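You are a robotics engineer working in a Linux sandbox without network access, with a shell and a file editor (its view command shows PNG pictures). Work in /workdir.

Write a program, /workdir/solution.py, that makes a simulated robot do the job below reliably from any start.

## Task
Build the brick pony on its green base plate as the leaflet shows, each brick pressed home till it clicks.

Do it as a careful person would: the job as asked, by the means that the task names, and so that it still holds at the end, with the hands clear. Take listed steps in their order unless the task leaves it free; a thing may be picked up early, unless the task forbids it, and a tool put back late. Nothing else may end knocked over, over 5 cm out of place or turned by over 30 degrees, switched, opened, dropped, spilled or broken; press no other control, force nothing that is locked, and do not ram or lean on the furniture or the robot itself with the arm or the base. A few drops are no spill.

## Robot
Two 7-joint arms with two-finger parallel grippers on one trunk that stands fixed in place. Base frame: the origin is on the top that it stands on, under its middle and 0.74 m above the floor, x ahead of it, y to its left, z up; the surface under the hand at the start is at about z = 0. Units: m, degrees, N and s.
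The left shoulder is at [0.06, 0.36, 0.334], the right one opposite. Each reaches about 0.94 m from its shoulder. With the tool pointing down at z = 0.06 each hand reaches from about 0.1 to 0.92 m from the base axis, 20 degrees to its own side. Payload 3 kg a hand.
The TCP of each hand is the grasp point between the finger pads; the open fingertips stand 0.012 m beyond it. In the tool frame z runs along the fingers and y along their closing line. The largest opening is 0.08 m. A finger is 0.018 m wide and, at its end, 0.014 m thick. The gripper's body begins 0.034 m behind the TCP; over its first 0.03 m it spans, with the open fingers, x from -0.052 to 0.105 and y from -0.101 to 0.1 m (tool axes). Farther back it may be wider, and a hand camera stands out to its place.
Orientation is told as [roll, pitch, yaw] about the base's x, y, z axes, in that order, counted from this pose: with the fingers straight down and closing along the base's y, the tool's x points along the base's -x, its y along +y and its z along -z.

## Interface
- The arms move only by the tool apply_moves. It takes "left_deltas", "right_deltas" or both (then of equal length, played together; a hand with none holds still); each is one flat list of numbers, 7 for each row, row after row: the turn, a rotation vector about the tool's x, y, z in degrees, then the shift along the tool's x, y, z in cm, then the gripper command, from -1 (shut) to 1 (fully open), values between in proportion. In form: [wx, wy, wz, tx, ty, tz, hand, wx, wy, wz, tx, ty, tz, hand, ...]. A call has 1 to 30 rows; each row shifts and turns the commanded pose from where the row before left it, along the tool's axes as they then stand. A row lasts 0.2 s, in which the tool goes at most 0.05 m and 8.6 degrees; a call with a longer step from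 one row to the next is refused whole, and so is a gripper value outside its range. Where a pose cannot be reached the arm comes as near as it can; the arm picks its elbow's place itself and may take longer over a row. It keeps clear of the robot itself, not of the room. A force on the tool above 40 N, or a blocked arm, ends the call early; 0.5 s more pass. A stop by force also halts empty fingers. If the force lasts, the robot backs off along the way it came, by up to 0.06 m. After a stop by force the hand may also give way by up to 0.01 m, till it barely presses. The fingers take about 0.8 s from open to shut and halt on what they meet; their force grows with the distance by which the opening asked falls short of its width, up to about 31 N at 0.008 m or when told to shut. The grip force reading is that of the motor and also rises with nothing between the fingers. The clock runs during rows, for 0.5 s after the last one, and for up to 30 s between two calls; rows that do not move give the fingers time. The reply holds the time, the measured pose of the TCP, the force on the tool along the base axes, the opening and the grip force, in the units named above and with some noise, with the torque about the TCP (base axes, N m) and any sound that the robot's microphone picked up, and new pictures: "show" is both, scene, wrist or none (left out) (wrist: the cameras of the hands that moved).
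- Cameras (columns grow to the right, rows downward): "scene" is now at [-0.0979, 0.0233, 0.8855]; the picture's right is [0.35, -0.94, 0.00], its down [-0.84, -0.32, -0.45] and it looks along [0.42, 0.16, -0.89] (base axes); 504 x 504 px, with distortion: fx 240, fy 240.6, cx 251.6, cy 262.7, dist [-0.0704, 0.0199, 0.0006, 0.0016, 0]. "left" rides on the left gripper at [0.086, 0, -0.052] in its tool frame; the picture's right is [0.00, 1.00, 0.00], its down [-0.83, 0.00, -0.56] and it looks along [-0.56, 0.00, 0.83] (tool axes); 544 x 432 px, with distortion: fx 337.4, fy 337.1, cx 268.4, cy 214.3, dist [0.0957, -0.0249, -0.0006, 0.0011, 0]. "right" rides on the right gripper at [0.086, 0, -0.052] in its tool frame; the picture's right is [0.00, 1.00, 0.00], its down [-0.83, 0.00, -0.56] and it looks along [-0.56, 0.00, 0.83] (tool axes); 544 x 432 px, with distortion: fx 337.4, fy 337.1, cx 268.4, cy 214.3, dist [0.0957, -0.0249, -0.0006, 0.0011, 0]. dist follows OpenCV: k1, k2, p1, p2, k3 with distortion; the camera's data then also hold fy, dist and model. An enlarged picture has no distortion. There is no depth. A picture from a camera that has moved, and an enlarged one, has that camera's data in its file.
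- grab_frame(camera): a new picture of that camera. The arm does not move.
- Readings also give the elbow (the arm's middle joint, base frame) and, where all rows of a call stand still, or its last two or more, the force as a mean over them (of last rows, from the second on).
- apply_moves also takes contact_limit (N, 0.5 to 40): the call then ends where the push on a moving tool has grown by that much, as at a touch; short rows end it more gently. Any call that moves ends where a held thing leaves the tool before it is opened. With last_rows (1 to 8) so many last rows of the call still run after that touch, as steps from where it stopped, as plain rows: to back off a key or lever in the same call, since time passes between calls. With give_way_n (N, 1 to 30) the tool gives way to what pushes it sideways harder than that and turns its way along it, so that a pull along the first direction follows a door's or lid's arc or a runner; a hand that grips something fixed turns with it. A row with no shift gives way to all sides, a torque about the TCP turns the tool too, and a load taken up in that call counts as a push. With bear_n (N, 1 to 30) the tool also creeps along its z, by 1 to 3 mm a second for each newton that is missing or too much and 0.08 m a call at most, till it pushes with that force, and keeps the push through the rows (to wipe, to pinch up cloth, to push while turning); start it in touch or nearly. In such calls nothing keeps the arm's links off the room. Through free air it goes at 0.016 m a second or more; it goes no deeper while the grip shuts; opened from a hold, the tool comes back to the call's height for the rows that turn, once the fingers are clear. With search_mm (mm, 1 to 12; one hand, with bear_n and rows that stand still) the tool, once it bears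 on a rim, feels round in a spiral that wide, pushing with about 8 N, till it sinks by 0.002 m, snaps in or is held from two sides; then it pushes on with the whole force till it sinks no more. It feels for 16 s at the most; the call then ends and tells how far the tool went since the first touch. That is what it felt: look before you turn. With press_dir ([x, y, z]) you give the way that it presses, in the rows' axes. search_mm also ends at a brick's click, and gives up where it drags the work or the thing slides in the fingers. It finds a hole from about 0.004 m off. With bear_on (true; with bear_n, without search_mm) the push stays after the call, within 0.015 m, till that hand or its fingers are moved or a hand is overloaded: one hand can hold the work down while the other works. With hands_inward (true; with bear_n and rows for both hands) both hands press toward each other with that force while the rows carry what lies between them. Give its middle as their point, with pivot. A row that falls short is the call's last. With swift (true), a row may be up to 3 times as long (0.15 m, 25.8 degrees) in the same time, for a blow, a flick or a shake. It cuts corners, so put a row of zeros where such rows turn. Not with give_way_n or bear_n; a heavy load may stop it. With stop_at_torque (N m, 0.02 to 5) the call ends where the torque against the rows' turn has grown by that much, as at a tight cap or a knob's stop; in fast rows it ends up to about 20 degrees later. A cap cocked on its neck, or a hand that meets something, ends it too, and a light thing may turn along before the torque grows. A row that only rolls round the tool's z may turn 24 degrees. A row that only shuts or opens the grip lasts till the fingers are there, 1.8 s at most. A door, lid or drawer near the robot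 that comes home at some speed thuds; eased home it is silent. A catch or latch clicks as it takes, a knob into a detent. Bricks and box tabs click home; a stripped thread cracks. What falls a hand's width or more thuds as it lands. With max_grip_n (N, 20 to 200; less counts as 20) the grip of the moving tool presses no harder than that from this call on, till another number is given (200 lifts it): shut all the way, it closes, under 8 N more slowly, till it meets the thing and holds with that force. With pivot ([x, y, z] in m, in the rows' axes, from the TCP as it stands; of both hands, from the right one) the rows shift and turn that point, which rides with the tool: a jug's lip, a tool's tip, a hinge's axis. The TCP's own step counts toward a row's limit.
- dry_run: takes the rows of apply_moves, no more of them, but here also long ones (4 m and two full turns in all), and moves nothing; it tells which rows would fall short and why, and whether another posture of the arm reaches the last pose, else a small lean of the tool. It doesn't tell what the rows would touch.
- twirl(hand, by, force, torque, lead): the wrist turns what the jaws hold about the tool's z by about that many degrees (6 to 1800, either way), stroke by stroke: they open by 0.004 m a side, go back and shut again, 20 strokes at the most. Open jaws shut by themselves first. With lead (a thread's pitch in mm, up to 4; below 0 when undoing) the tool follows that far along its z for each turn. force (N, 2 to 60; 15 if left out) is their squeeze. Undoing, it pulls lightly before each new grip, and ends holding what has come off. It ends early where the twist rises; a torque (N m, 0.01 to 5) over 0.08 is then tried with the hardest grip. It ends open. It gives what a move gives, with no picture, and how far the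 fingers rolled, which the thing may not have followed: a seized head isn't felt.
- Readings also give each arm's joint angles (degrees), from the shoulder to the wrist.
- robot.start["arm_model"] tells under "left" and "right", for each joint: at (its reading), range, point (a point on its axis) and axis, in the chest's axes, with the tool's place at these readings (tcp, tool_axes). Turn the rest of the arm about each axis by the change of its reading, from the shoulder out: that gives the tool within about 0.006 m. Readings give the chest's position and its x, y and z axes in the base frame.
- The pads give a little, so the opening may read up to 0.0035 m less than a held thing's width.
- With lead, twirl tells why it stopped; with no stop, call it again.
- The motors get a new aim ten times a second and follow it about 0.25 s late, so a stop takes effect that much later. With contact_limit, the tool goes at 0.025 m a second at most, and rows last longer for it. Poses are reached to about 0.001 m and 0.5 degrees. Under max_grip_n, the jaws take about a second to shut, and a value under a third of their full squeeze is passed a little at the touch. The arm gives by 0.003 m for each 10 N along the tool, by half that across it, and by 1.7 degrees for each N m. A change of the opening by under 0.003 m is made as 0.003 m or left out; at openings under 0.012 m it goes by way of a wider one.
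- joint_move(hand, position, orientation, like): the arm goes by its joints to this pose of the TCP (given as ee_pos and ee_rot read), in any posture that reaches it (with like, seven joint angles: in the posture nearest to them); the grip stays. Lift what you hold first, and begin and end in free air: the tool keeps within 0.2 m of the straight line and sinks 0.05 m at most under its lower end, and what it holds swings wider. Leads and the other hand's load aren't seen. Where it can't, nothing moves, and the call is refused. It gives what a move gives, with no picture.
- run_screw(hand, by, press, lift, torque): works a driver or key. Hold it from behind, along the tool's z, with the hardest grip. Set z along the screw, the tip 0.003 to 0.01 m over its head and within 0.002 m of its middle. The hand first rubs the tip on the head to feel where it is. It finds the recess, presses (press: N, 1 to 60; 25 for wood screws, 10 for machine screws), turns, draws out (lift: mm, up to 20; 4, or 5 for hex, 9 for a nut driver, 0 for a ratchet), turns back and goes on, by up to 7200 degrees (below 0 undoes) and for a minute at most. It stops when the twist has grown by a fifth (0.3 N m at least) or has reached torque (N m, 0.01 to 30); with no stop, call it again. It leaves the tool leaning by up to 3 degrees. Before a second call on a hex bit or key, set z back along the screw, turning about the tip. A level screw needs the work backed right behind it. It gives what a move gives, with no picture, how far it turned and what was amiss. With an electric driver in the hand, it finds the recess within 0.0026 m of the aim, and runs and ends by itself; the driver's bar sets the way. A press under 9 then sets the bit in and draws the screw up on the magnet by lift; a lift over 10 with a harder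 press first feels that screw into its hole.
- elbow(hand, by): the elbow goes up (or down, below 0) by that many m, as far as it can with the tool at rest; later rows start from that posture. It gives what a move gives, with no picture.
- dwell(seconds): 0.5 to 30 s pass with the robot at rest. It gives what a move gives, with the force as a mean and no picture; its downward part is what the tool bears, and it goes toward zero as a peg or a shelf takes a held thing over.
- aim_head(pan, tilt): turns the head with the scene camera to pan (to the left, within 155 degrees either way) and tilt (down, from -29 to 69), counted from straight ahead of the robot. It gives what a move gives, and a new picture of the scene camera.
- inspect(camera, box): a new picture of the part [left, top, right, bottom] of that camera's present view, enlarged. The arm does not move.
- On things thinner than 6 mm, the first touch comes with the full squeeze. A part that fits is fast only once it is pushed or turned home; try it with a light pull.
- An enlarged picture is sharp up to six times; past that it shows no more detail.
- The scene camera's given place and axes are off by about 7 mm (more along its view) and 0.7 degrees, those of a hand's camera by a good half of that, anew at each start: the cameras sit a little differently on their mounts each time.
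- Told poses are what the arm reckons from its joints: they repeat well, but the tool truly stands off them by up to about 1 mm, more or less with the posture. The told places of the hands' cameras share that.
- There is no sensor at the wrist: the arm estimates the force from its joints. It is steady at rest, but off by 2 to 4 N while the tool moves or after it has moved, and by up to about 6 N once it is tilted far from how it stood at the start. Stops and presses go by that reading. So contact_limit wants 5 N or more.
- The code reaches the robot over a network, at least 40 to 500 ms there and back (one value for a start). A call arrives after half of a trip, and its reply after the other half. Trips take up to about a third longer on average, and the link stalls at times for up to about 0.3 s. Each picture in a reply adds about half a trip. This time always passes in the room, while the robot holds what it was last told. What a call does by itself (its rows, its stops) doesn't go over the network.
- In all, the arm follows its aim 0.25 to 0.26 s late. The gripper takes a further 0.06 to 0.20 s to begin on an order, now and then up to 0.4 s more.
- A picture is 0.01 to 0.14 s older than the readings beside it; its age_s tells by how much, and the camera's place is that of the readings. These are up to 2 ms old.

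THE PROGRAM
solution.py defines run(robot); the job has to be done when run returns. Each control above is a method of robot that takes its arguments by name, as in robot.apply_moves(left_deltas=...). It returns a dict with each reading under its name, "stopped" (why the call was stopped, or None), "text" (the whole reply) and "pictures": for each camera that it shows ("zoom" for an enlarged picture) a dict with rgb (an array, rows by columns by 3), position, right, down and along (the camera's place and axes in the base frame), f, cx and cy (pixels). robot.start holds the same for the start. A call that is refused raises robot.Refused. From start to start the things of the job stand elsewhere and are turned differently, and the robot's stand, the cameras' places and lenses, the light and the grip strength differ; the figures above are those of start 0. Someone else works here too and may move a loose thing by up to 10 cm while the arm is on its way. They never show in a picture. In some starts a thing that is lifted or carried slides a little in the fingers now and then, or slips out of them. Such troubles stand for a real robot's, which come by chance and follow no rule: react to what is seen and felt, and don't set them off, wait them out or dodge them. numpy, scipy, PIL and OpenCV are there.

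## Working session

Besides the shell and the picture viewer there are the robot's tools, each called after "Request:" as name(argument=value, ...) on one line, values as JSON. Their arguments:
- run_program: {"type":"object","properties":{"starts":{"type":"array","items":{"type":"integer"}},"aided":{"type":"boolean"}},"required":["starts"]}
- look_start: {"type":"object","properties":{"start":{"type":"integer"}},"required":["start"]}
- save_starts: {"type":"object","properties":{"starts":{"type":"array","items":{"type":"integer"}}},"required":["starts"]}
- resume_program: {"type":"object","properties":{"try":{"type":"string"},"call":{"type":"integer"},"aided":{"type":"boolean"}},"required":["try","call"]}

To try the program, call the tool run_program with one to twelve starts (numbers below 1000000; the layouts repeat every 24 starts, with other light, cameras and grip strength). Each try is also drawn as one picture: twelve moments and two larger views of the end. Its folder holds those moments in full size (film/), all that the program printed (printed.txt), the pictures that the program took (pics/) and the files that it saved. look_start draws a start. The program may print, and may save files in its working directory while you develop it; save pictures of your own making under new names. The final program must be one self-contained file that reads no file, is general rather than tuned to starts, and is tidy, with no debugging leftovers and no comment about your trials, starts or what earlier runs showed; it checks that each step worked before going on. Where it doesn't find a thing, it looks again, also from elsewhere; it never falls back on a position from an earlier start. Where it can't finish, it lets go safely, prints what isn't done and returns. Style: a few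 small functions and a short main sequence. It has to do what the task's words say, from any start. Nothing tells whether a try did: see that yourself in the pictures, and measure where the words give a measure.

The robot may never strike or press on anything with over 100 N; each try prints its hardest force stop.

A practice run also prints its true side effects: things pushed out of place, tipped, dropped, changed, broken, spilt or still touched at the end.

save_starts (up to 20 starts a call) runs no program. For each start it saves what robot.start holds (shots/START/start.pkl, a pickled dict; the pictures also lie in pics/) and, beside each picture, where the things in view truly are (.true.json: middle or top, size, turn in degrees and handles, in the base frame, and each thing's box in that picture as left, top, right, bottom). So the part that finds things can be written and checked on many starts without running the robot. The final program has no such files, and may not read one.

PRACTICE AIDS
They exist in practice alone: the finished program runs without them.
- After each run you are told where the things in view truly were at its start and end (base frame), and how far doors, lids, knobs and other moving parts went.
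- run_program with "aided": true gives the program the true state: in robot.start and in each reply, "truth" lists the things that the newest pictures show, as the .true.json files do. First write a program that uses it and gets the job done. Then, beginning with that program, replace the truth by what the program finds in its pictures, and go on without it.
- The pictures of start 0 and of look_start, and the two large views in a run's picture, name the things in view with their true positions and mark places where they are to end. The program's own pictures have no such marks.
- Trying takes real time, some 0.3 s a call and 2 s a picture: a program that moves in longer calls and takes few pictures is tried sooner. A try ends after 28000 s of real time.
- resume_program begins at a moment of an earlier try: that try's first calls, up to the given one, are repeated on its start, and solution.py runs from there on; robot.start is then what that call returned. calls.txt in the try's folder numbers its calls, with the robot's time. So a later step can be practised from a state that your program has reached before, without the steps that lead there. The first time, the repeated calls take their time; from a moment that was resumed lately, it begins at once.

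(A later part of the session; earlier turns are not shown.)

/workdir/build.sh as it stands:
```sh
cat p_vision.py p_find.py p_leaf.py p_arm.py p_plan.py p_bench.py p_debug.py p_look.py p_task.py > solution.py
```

```bash
cd /workdir && ls && tail -40 solution.py
```

```text
a.txt
b.txt
build.sh
clean.py
dbg.py
det.pkl
e1.py
e2.py
e3.py
e30.py
e31.py
e4.py
e5.py
ed.py
exp_common.py
fake.py
finger.pkl
hard.txt
kin.py
last.py
layouts.pkl
leaf.pkl
maps.py
mot.py
old19
old20
old22
old23
old26
old33
old34
old39
oracle.pkl
p_arm.py
p_bench.py
p_debug.py
p_find.py
p_leaf.py
p_look.py
p_plan.py
p_task.py
p_test.py
p_vision.py
pics
pts51.pkl
pv.py
rect.py
resume.py
resume2.py
runs
shots
show.py
sol_a.py
solution.py
sp.py
start0
t1.py
t10.py
t11.py
t12.py
t13.py
t14.py
t15.py
t16.py
t17.py
t18.py
t19.py
t2.py
t20.py
t21.py
t22.py
t23.py
t24.py
t25.py
t26.py
t27.py
t28.py
t29.py
t3.py
t30.py
t31.py
t32.py
t33.py
t34.py
t35.py
t36.py
t37.py
t38.py
t39.py
t4.py
t40.py
t41.py
t42.py
t43.py
t44.py
t45.py
t46.py
t47.py
t48.py
t49.py
t5.py
t50.py
t51.py
t52.py
t53.py
t54.py
t55.py
t56.py
t57.py
t58.py
t59.py
t6.py
t60.py
t61.py
t62.py
t63.py
t64.py
t65.py
t66.py
t67.py
t68.py
t69.py
t7.py
t70.py
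t71.py
t8.py
t9.py
tools.py
tr.sh
v
x1.py
x2.py
x3.py
x4.py
x5.py
x6.py
x7.py
        persist(bench, survey)
        persist(bench, place_plate)
        persist(bench, clear_round_plate)
        for step in STEPS:
            persist(bench, build, step)
        persist(bench, check_pony)
    except (Trouble, robot.Refused) as trouble:
        print(f"Not done: the last {len(STEPS) - len(bench.done)} pieces, because {trouble}")
    for arm in bench.arms:
        with contextlib.suppress(Trouble, robot.Refused):
            if arm.load:
                set_down(bench, arm)
            if not arm.parked:
                bench.park(arm)
    print("done", len(bench.done), bench.unclicked(), "." * 2350)  #DBG


ST={'arm_model': {'left': {'at': [-8.78, -21.09, 0.86, 145.59, 0.47, 55.5, -8.07], 'range': [[-164.0, 164.0], [-99.0, 99.0], [-164.0, 164.0], [6.0, 174.0], [-164.0, 164.0], [-33.0, 179.0], [-209.0, 119.0]], 'point': [[0.06, 0.36, 0.0], [0.06, 0.36, 0.0], [-0.0524, 0.3426, 0.2949], [0.0239, 0.3532, 0.3246], [0.3835, 0.4044, 0.175], [0.3835, 0.4044, 0.175], [0.4706, 0.4169, 0.068]], 'axis': [[0.0, 0.0, -1.0], [-0.1527, 0.9883, 0.0], [0.3555, 0.0549, -0.933], [-0.1389, 0.9903, 0.0054], [-0.8157, -0.1175, 0.5665], [-0.1434, 0.9897, -0.0013], [-0.0001, 0.0013, 1.0]], 'slides': [False, False, False, False, False, False, False], 'tcp': [0.4706, 0.4167, -0.032], 'tool_axes': [[-1.0, -0.0031, -0.0001], [-0.0031, 1.0, -0.0013], [0.0001, -0.0013, -1.0]]}, 'right': {'at': [25.9, 7.03, 4.39, 117.16, -0.66, 55.8, 30.58], 'range': [[-164.0, 164.0], [-99.0, 99.0], [-164.0, 164.0], [6.0, 174.0], [-164.0, 164.0], [-33.0, 179.0], [-209.0, 119.0]], 'point': [[0.06, -0.36, 0.0], [0.06, -0.36, 0.0], [0.0948, -0.3431, 0.3137], [0.1655, -0.3018, 0.3036], [0.4793, -0.1172, 0.1562], [0.4793, -0.1172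, 0.1562], [0.5551, -0.0723, 0.0492]], 'axis': [[0.0, 0.0, 1.0], [-0.4368, 0.8996, 0.0], [0.1101, 0.0535, 0.9925], [-0.5038, 0.8638, 0.0094], [0.7121, 0.4214, -0.5616], [-0.5094, 0.8605, -0.0002], [0.0007, 0.0002, -1.0]], 'slides': [False, False, False, False, False, False, False], 'tcp': [0.5551, -0.0723, -0.0508], 'tool_axes': [[-1.0, -0.0007, -0.0007], [-0.0007, 1.0, 0.0002], [0.0007, 0.0002, -1.0]]}}, 'cams': {'left': [[0.0004357044011476356, 0.8272541052226162, 0.5618277810450492, -0.09286494711610573], [0.999999872480414, -0.0005038979564330247, -3.355599909858037e-05, -0.0014312374149627674], [0.000255344532726771, 0.5618277240214996, -0.8272542192820728, 0.056444350663104825], [0.0, 0.0, 0.0, 1.0]], 'right': [[0.0014306142700653912, 0.827280614385254, 0.5617870934839708, -0.08669727943905405], [0.9999967473635079, -0.0023697569101866914, 0.0009431408125093669, -0.00073544621807901], [0.0021115409576618733, 0.5617839169240644, -0.8272813137501902, 0.05040458258635868], [0.0, 0.0, 0.0, 1.0]]}, 'plate': [[-0.397015662312516, -0.9178118346799381, 0.0, 0.2979005810211546], [0.9178118346799381, -0.397015662312516, 0.0, -0.011380651316566482], [0.0, 0.0, 0.9999999999999998, -0.0], [0.0, 0.0, 0.0, 1.0]], 'leaflet': [[0.9876883405951378, -0.15643446504023087, 0.0, 0.482], [0.15643446504023087, 0.9876883405951378, 0.0, -0.17399999999999993], [0.0, 0.0, 1.0, 0.0], [0.0, 0.0, 0.0, 1.0]], 'loose': [('white', '2x6', [[-0.6350199233929797, -0.7724957584957821, -7.997741337376072e-13, 0.38354247053043944], [0.7724957584957821, -0.6350199233929797, -2.2691589466727737e-13, -0.42927017315258176], [-3.3258094297199465e-13, -7.619182401152039e-13, 0.9999999999999998, -1.221738342489727e-11], [0.0, 0.0, 0.0, 1.0]], 185.24290967116582), ('white', '2x3', [[0.9998980059434437, 0.014282076541073168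, -4.264402184752573e-13, 0.5423517977543436], [-0.014282076541073168, 0.9998980059434437, -8.611049801111935e-15, 0.16735016107774067], [4.262737404351377e-13, 1.47006233656671e-14, 0.9999999999999999, -3.942282939548533e-12], [0.0, 0.0, 0.0, 1.0]], 91.4943441914137), ('white', '2x2', [[0.8643676637046084, -0.5028603602809004, -3.338895578189641e-13, 0.17495083456639418], [0.5028603602809005, 0.8643676637046084, 8.760369562898532e-13, 0.2513552250970078], [-1.519209224319563e-13, -9.251178405660315e-13, 1.0, -7.330936675454672e-12], [0.0, 0.0, 0.0, 1.0]], 80.23356079023671), ('white', '2x2', [[0.5381401868680155, -0.8428553489642554, -1.38881458590948e-13, 0.2189253919708755], [0.8428553489642553, 0.5381401868680157, -3.43858796825392e-15, -0.4760832849219937], [7.763592634056231e-14, -1.1520653787354002e-13, 0.9999999999999999, -1.666975643154721e-12], [0.0, 0.0, 0.0, 1.0]], 76.28080463752065), ('blue', '2x2', [[0.47650664524960756, -0.8791708690766341, 1.2933311119528075e-13, 0.2954703699790107], [0.8791708690766341, 0.4765066452496076, -2.2586242649566412e-13, -0.356256102842582], [1.3694357885859272e-13, 2.2133085090732498e-13, 0.9999999999999999, -9.180863005064683e-12], [0.0, 0.0, 0.0, 1.0]], 72.55188971861561), ('white', '2x3', [[0.821815265420466, -0.5697540430061807, -3.907429838514285e-13, 0.14832525359865925], [0.5697540430061807, 0.8218152654204659, -5.502273019055727e-13, 0.058080919649076364], [6.346127788181292e-13, 2.295578013314649e-13, 0.9999999999999999, 7.357290414773417e-13], [0.0, 0.0, 0.0, 1.0]], 72.25195919247005), ('pink', 'slope', [[0.3973532719674557, 0.9176657219580326, -1.267610991866076e-12, 0.16465887292369993], [-0.9176657219580329, 0.3973532719674556, 6.592527576967583e-13, 0.12670026473899967], [1.1086630330445166e-12, 9.012869156883452e-13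, 1.0, -1.7273863144669507e-11], [0.0, 0.0, 0.0, 1.0]], 69.40929603382897), ('white', '2x2', [[0.6860483069617106, -0.7275559913264207, -5.415323391257712e-13, 0.3938120687201738], [0.7275559913264207, 0.6860483069617106, 1.1191303291724138e-13, 0.18215962380784986], [2.9009434681580026e-13, -4.707728445877895e-13, 1.0, -2.8755745464049392e-12], [0.0, 0.0, 0.0, 1.0]], 67.77591695353397), ('pink', 'plate', [[0.6345026828589233, -0.7729206592172502, -5.923837690338133e-13, 0.1627113189313483], [0.7729206592172501, 0.6345026828589233, 2.8300486425434273e-13, -0.021584795039134953], [1.571287844928804e-13, -6.374329989027201e-13, 0.9999999999999999, -3.698270115058531e-12], [0.0, 0.0, 0.0, 1.0]], 66.06238794868501), ('pink', 'slope', [[0.18207232555540018, -0.9832851408756507, -3.0332441860844684e-13, 0.18526732589125122], [0.9832851408756507, 0.18207232555540018, 3.895015442162007e-14, 0.4215346862554189], [1.6927874216188575e-14, -3.053461388787178e-13, 0.9999999999999999, -5.531387778043267e-12], [0.0, 0.0, 0.0, 1.0]], 64.08096353464641), ('white', 'slope', [[-0.4855465310254617, 0.8742108248066597, 3.010188834219696e-13, 0.3191477612222054], [-0.8742108248066597, -0.48554653102546164, 1.2130572338990397e-13, -0.22758167663024906], [2.522054511171517e-13, -2.0425439317319778e-13, 0.9999999999999999, -4.381619157486726e-12], [0.0, 0.0, 0.0, 1.0]], 59.223587639929285), ('white', '2x2', [[0.8766160130131967, -0.4811905711138226, -2.874958671831956e-13, 0.2169267005677389], [0.4811905711138225, 0.8766160130131967, -3.0617167813971387e-13, -0.18434914955862292], [3.9935040551083086e-13, 1.3005469526565016e-13, 1.0, -1.44753465834063e-12], [0.0, 0.0, 0.0, 1.0]], 56.54449843540765), ('brown', '2x2', [[-0.805165239389868, -0.5930505351808194, 6.703536226062893e-13, 0.3632871244667404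], [-0.5930505351808193, 0.8051652393898678, -1.226230648919408e-13, 0.15731574175794544], [-4.670237607619804e-13, -4.962854040454996e-13, -0.9999999999999998, 0.02330000001127334], [0.0, 0.0, 0.0, 1.0]], 52.60801350006837), ('white', '1x2', [[-0.19969218287978294, -0.9798586796557488, -2.75107107379355e-13, 0.26660893515143497], [0.9798586796557488, -0.1996921828797829, -2.0643352277289463e-13, 0.20936296672861873], [1.4733894026260725e-13, -3.107892477827298e-13, 0.9999999999999999, -9.24056806268759e-12], [0.0, 0.0, 0.0, 1.0]], 43.330013457934854), ('yellow', 'tile', [[0.12706740602537775, -0.9918940842277376, -3.778064588937319e-14, 0.22570842896859472], [0.9918940842277376, 0.12706740602537775, -4.423820235553219e-14, -0.2940747168345861], [4.8680299884447936e-14, -3.185316553542902e-14, 1.0, -2.314931638996012e-12], [0.0, 0.0, 0.0, 1.0]], 40.65615274765131), ('white', 'peg', [[0.9999981812759074, 0.0019072086611870403, -2.0772486797953647e-13, 0.4295733773354003], [-0.0019072086611870405, 0.9999981812759074, 4.040141044905576e-14, 0.24092942517211666], [2.0780154410524705e-13, -4.000516230268269e-14, 1.0, -2.1513083267291987e-13], [0.0, 0.0, 0.0, 1.0]], 22.029344113326548), ('white', 'peg', [[0.9999821384591548, -0.005976852236377628, 9.245871467602168e-14, 0.3112193974129791], [0.005976852236377628, 0.999982138459155, 1.2914415893317268e-13, 0.17493565738150502], [-9.322893877604786e-14, -1.2858924014391902e-13, 1.0, -2.487544087169487e-13], [0.0, 0.0, 0.0, 1.0]], 15.633188406954801)], 'load': None}
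class Wrap:
    def __init__(s, robot):
        s._r = robot; pic = dict(position=[0,0,0], right=[1,0,0], down=[0,1,0], along=[0,0,1])
        s.start = dict(robot.dwell(seconds=0.5), arm_model=ST["arm_model"], pictures=dict(left=pic, right=pic))
    def __getattr__(s, name): return getattr(s._r, name)
def run(robot):
    global note_leaflet, scene_picture
    note_leaflet = scene_picture = lambda *a: None
    bench = Bench(Wrap(robot)); BENCH.append(bench)
    bench.plate, bench.leaflet, bench.plate_known = np.array(ST["plate"]), np.array(ST["leaflet"]), True
    bench.loose = [Found(c, h, np.array(T), sc) for c, h, T, sc in ST["loose"]]
    bench.done = STEPS[:3]; bench.sounds["click"] = 3; bench.sounds["pop"] = 0
    for arm in bench.arms:
        arm.camera = np.array(ST["cams"][arm.side]); arm.parked = norm((arm.pose - bench.parking(arm))[:3, 3]) < 0.02
    experiment(bench)
def experiment(bench):
    for p in bench.loose:
        p.rest = int(np.argmin([norm(r.pose[2] - p.pose[2]) for r in RESTS[p.shape]]))
        if p.rest: bench.upset.add(kind(p))
    for step in STEPS[len(bench.done):][:3]:
        persist(bench, build, step)
    print("done", len(bench.done), bench.unclicked(), "." * 2400)
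```

Request:
resume_program(try="042_start116", call=174)

```text
start 116: the program ran to its end; ended at 907 s after 236 calls; force stops 0; side effects: none; picture: runs/043_start116/film.png
truly, at the start (base frame, m): green base plate middle [0.296, -0.01, 0.005], turned 114.0 degrees; orange round brick middle [0.41, -0.141, 0.012], turned -18.0 degrees; red round brick middle [0.585, 0.221, 0.012], turned 155.0 degrees; brown two-by-two brick middle [0.314, 0.28, 0.012], turned 45.0 degrees; brown two-by-two brick middle [0.294, 0.386, 0.012], turned 6.0 degrees; white two-by-two brick middle [0.216, -0.185, 0.012], turned -61.0 degrees; white two-by-two brick middle [0.218, -0.476, 0.012], turned 57.0 degrees; white two-by-six brick middle [0.383, -0.428, 0.012], turned -51.0 degrees; white two-by-three brick middle [0.147, 0.057, 0.012], turned -145.0 degrees; blue two-by-two brick middle [0.295, -0.357, 0.012], turned 62.0 degrees; white two-by-two brick middle [0.394, 0.184, 0.012], turned 47.0 degrees; yellow two-by-two building tile middle [0.225, -0.295, 0.003], turned 83.0 degrees; white two-by-two brick middle [0.174, 0.251, 0.012], turned 120.0 degrees; white two-by-three brick middle [0.542, 0.168, 0.012], turned -1.0 degrees; pink two-by-two sloped brick middle [0.164, 0.127, 0.012], turned -66.0 degrees; white one-by-two brick middle [0.266, 0.209, 0.012], turned 12.0 degrees
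truly, at the end (base frame, m): green base plate middle [0.299, -0.013, 0.005], turned 113.0 degrees; orange round brick middle [0.304, 0.059, 0.018], turned 23.0 degrees; red round brick middle [0.294, -0.084, 0.018], turned 113.0 degrees; brown two-by-two brick middle [0.286, 0.017, 0.018], turned -157.0 degrees; brown two-by-two brick middle [0.311, -0.042, 0.018], turned -67.0 degrees; white two-by-two brick middle [0.286, 0.017, 0.037], turned -67.0 degrees; white two-by-six brick middle [0.382, -0.429, 0.012], turned -52.0 degrees; white two-by-three brick middle [0.147, 0.057, 0.012], turned -145.0 degrees; blue two-by-two brick middle [0.295, -0.357, 0.012], turned 62.0 degrees; white two-by-two brick middle [0.311, -0.042, 0.037], turned 23.0 degrees; pink two-by-two sloped brick middle [0.185, 0.42, 0.012], turned 79.0 degrees; yellow two-by-two building tile middle [0.225, -0.295, 0.003], turned 83.0 degrees; white two-by-two brick middle [0.174, 0.251, 0.012], turned 120.0 degrees; white two-by-three brick middle [0.542, 0.168, 0.012], turned -1.0 degrees; pink two-by-two sloped brick middle [0.164, 0.127, 0.012], turned -66.0 degrees; white one-by-two brick middle [0.266, 0.209, 0.012], turned 12.0 degrees
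h [-0.48  0.22  0.19 -0.22 -0.03 -0.13] [-0.4  2.2 11. ]
[40 904] seen 0 [ 1.3 -1.9  3.7]
done 6 0 .............................................................................................................................................................................................................................................................................................................................................................................................................................................................................................................................................................................................................................................................................................................................................................................................................................................................................................................................................................................................................................................................................................................................................................................................................................................................................................................................................................................................................................................................................................................................................................................................................................................................................................................................................................................................................................................................................................................................................................................................................................................................................................................................................................................................................................................................................................................................................................................................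...................................................................................................
```

```bash
cd /workdir && cut -c1-200 runs/043_start116/printed.txt | head -70; export OMP_NUM_THREADS=1; sh build.sh; python clean.py; wc solution.py
```

```text
[0 381] === step 3 brown 2x2
[0 381] pick brown 2x2 1 right [ 369.33  161.76   15.42    0.    -28.   -143.63] hold [ -7.5   -0.     7.88 180.    28.     0.  ]
[0 396] elbow 0.019 [-40.6 -42.6 -28.3] [-55.8 -38.7 -16. ] [-75.17 -37.36  -0.  ] [-0.11 -0.34 -0.  ] 1.3
[0 413] elbow 0.024 [29.6 57.5 35.5] [43.4 51.9 16.1] [52.57 50.61  4.35] [-0.06 -0.04  0.48] 1.3
[1 413] piece [12.   -1.44 -0.   -0.   -0.    7.64] 0.18
[1 413] TROUBLE the brown piece is not where it was
[3 427] missing {('brown', '2x2'): 1}
[3 427]   found brown 2x2 1 [ 362.96  157.18   23.3  -180.      0.   -143.24] 22
[4 434]   confirmed [('brown', '2x2', 1, 49)]
[5 440] plate seen [299.08 -11.01   0.13  -0.22   0.05 113.07] 0.8848981085908814 0.7404106734164899
[5 440] === step 3 brown 2x2
[5 440] pick brown 2x2 1 left [ 368.98  161.87   15.42    0.    -28.   -143.85] hold [ -7.5   -0.     7.88 180.    28.     0.  ]
[5 457] elbow 0.067 [-18.8 -54.1 -43.1] [-56.9 -38.8 -15.1] [-75.17 -37.3    0.  ] [0.13 0.48 0.2 ] 1.7
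[6 469] piece [12.61 -0.62 -0.    0.    0.    8.48] 0.23
[6 469] TROUBLE the brown piece is not where it was
[8 479] missing {('brown', '2x2'): 1}
[9 484] missing {('brown', '2x2'): 1}
[10 491] plate seen [298.63 -12.16  -0.03   0.05   0.42 113.15] 0.8896215789936978 0.7209817208768718
[16 529] fish brown 2x2 6 1003 [350.4 142.7   2.  383.4 172.7  35. ] 2491
[16 529] pick brown 2x2 0 left [367.92 158.52  14.     0.     0.    30.  ] hold [ 0.  0. 12.  0.  0.  0.]
[17 563] grip 0.032 [ 0.12  0.25  0.1  -0.1  -0.2  -0.2 ] [ 2.03 -0.7   0.62]
[18 564] set down [380.09  99.93  12.1    0.     0.   -39.1 ] piece [380.  100.    0.    0.    0.  -39.1]
[19 580] missing {('brown', '2x2'): 1}
[19 580]   found brown 2x2 1 [ 391.3    90.23   23.3   180.     -0.   -130.8 ] 66
[20 586]   confirmed [('brown', '2x2', 1, 78)]
[20 586] === step 3 brown 2x2
[20 586] pick brown 2x2 1 right [383.79  91.85  15.42   0.   -28.   -10.86] hold [   3.75    6.5     7.88 -180.     28.   -120.  ]
[20 599] elbow 0.009 [-51.1 -39.8 -20.1] [-58.1 -38.5 -14.4] [-75.17 -37.36  -0.  ] [ 0.1   0.03 -0.1 ] 1.0
[21 615] piece [ 0.74 -0.33  0.   -0.   -0.   -0.32] 0.91
[21 615] colours {'white': 0.01, 'blue': 0.0, 'brown': 0.85}
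[21 620] grip 0.0421 [-0.34 -0.31  0.16  0.13 -0.2   0.25] [ 2.19 -0.55  5.23]
[21 621] set down [ 383.52 -305.96   25.67   -0.     62.    -59.4 ] piece [ 387.54 -312.76   17.79   90.      0.   -149.4 ]
[21 636] elbow 0.032 [ 29.1  41.6 -43.7] [  7.8  32.6 -23. ] [-35.19  31.42  18.02] [-0.38  0.04  0.36] 1.3
[21 640] told ["stopped in row 9 (right hand): the force on the tool changed by as much as was asked; the commanded pose now lies on the row's line, as far along as the tool got"]
[22 648] missing {('brown', '2x2'): 1}
solution.py:1096: UserWarning: Gimbal lock detected. Setting third angle to zero since it is not possible to uniquely determine all angles.
  find_pieces(bench, itertools.islice(close_looks(bench, near * [1, 1, 0], 0.2), 2))
[22 648]   found brown 2x2 2 [ 381.78 -320.82   15.8   -59.17  -90.      0.  ] 15
[23 654]   confirmed [('brown', '2x2', 2, 21)]
[23 654] === step 3 brown 2x2
[23 654] pick brown 2x2 2 left [ 375.37 -310.7    19.6     0.    -28.    -89.08] hold [  3.8    0.    11.65 -50.88  49.88 -43.24]
[23 667] elbow 0.035 [-31.8 -46.7 -35. ] [-57.2 -38.8 -15.1] [-75.17 -37.3    0.  ] [ 0.27  0.24 -0.1 ] 1.5
[23 667] fly left [ 374.99 -287.23   63.75    0.    -28.    -89.08] trials 8 lack 0.0070 True h 0.35 [ 0.09 -0.    0.06 -0.02 -0.03  0.03 -0.02 -0.01 -0.01]
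[23 684] elbow 0.016 [36.4 50.5 26.9] [43.3 47.9 21.4] [49.14 46.54 16.62] [ 0.32 -0.1   0.17] 1.3
[24 684] piece [ 0.59 -1.31  0.    0.    0.   -0.33] 0.90
[24 684] colours {'white': 0.03, 'blue': 0.0, 'brown': 0.69}
[24 689] grip 0.0367 [-0.46  0.36  0.13  0.11 -0.   -0.17] [ 0.19 -0.07  0.6 ]
[24 691] set down [362.39 283.43  15.91  -0.    50.    55.05] piece [361.76 282.53   3.29   0.   -12.    55.05]
[24 694] told ['heard: thud', 'stopped in row 6 (left hand): the held thing left the tool; the commanded pose is now the measured one']
[24 694] TROUBLE the piece has slipped out of the fingers
[26 705] missing {('brown', '2x2'): 1}
[26 705]   found brown 2x2 1 [ 432.77 -423.23   23.3  -180.      0.   -160.13] 85
[26 722] elbow 0.047 [-26.7 -49.4 -38.8] [-58.7 -38.4 -14.1] [-75.17 -37.36  -0.  ] [ 0.05 -0.19 -0.2 ] 1.6
[27 731]   confirmed [('brown', '2x2', 1, 63)]
[28 738] plate seen [299.33 -11.06  -0.02  -0.21   0.12 113.11] 0.8839990313254351 0.7341693268680995
[28 738] === step 3 brown 2x2
[28 738] pick brown 2x2 1 right [ 432.8  -423.2    15.42   -0.    -28.     34.88] hold [ -0.     0.     7.88 180.    28.   165.  ]
[28 738] fly right [ 413.54 -436.63   59.57   -0.    -28.     34.88] trials 3 lack 0.0062 True h 0.07 [ 0.01 -0.03 -0.05 -0.05  0.01  0.02  0.07 -0.    0.05]
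[29 753] piece [ 0.8   0.56  0.    0.   -0.   -0.  ] 0.75
[29 753] colours {'white': 0.09, 'blue': 0.0, 'brown': 0.24}
[29 758] grip 0.0317 [-0.69 -0.11  0.57  0.16 -0.1  -0.07] [ 1.03 -0.04  3.78]
solution.py:1373: UserWarning: Gimbal lock detected. Setting third angle to zero since it is not possible to uniquely determine all angles.
  return set_down(bench, take.arm, avoid)
[29 759] set down [ 383.63 -306.13   25.67   -0.     62.    -59.4 ] piece [ 387.54 -312.76   24.79  -59.4   -90.      0.  ]
[29 773] elbow 0.017 [-55.3  37.2  36.2] [-42.9  33.   25.1] [-35.2   31.43  18.01] [-0.07 -0.14  0.08] 1.1
[30 784] missing {('brown', '2x2'): 1}
[30 784]   found brown 2x2 0 [ 393.49 -319.75   -0.      0.     -0.     28.55] 54
[31 792]   confirmed [('brown', '2x2', 0, 71)]
[31 792] === step 3 brown 2x2
[31 792] pick brown 2x2 0 right [ 393.21 -319.48   18.      0.     -0.     28.48] hold [ 0.  0. 18.  0.  0.  0.]
undefined []
unused []
unused attrs set()
1737 lines; longest 132 ; over 140: 0
 1736 11153 86440 solution.py
```

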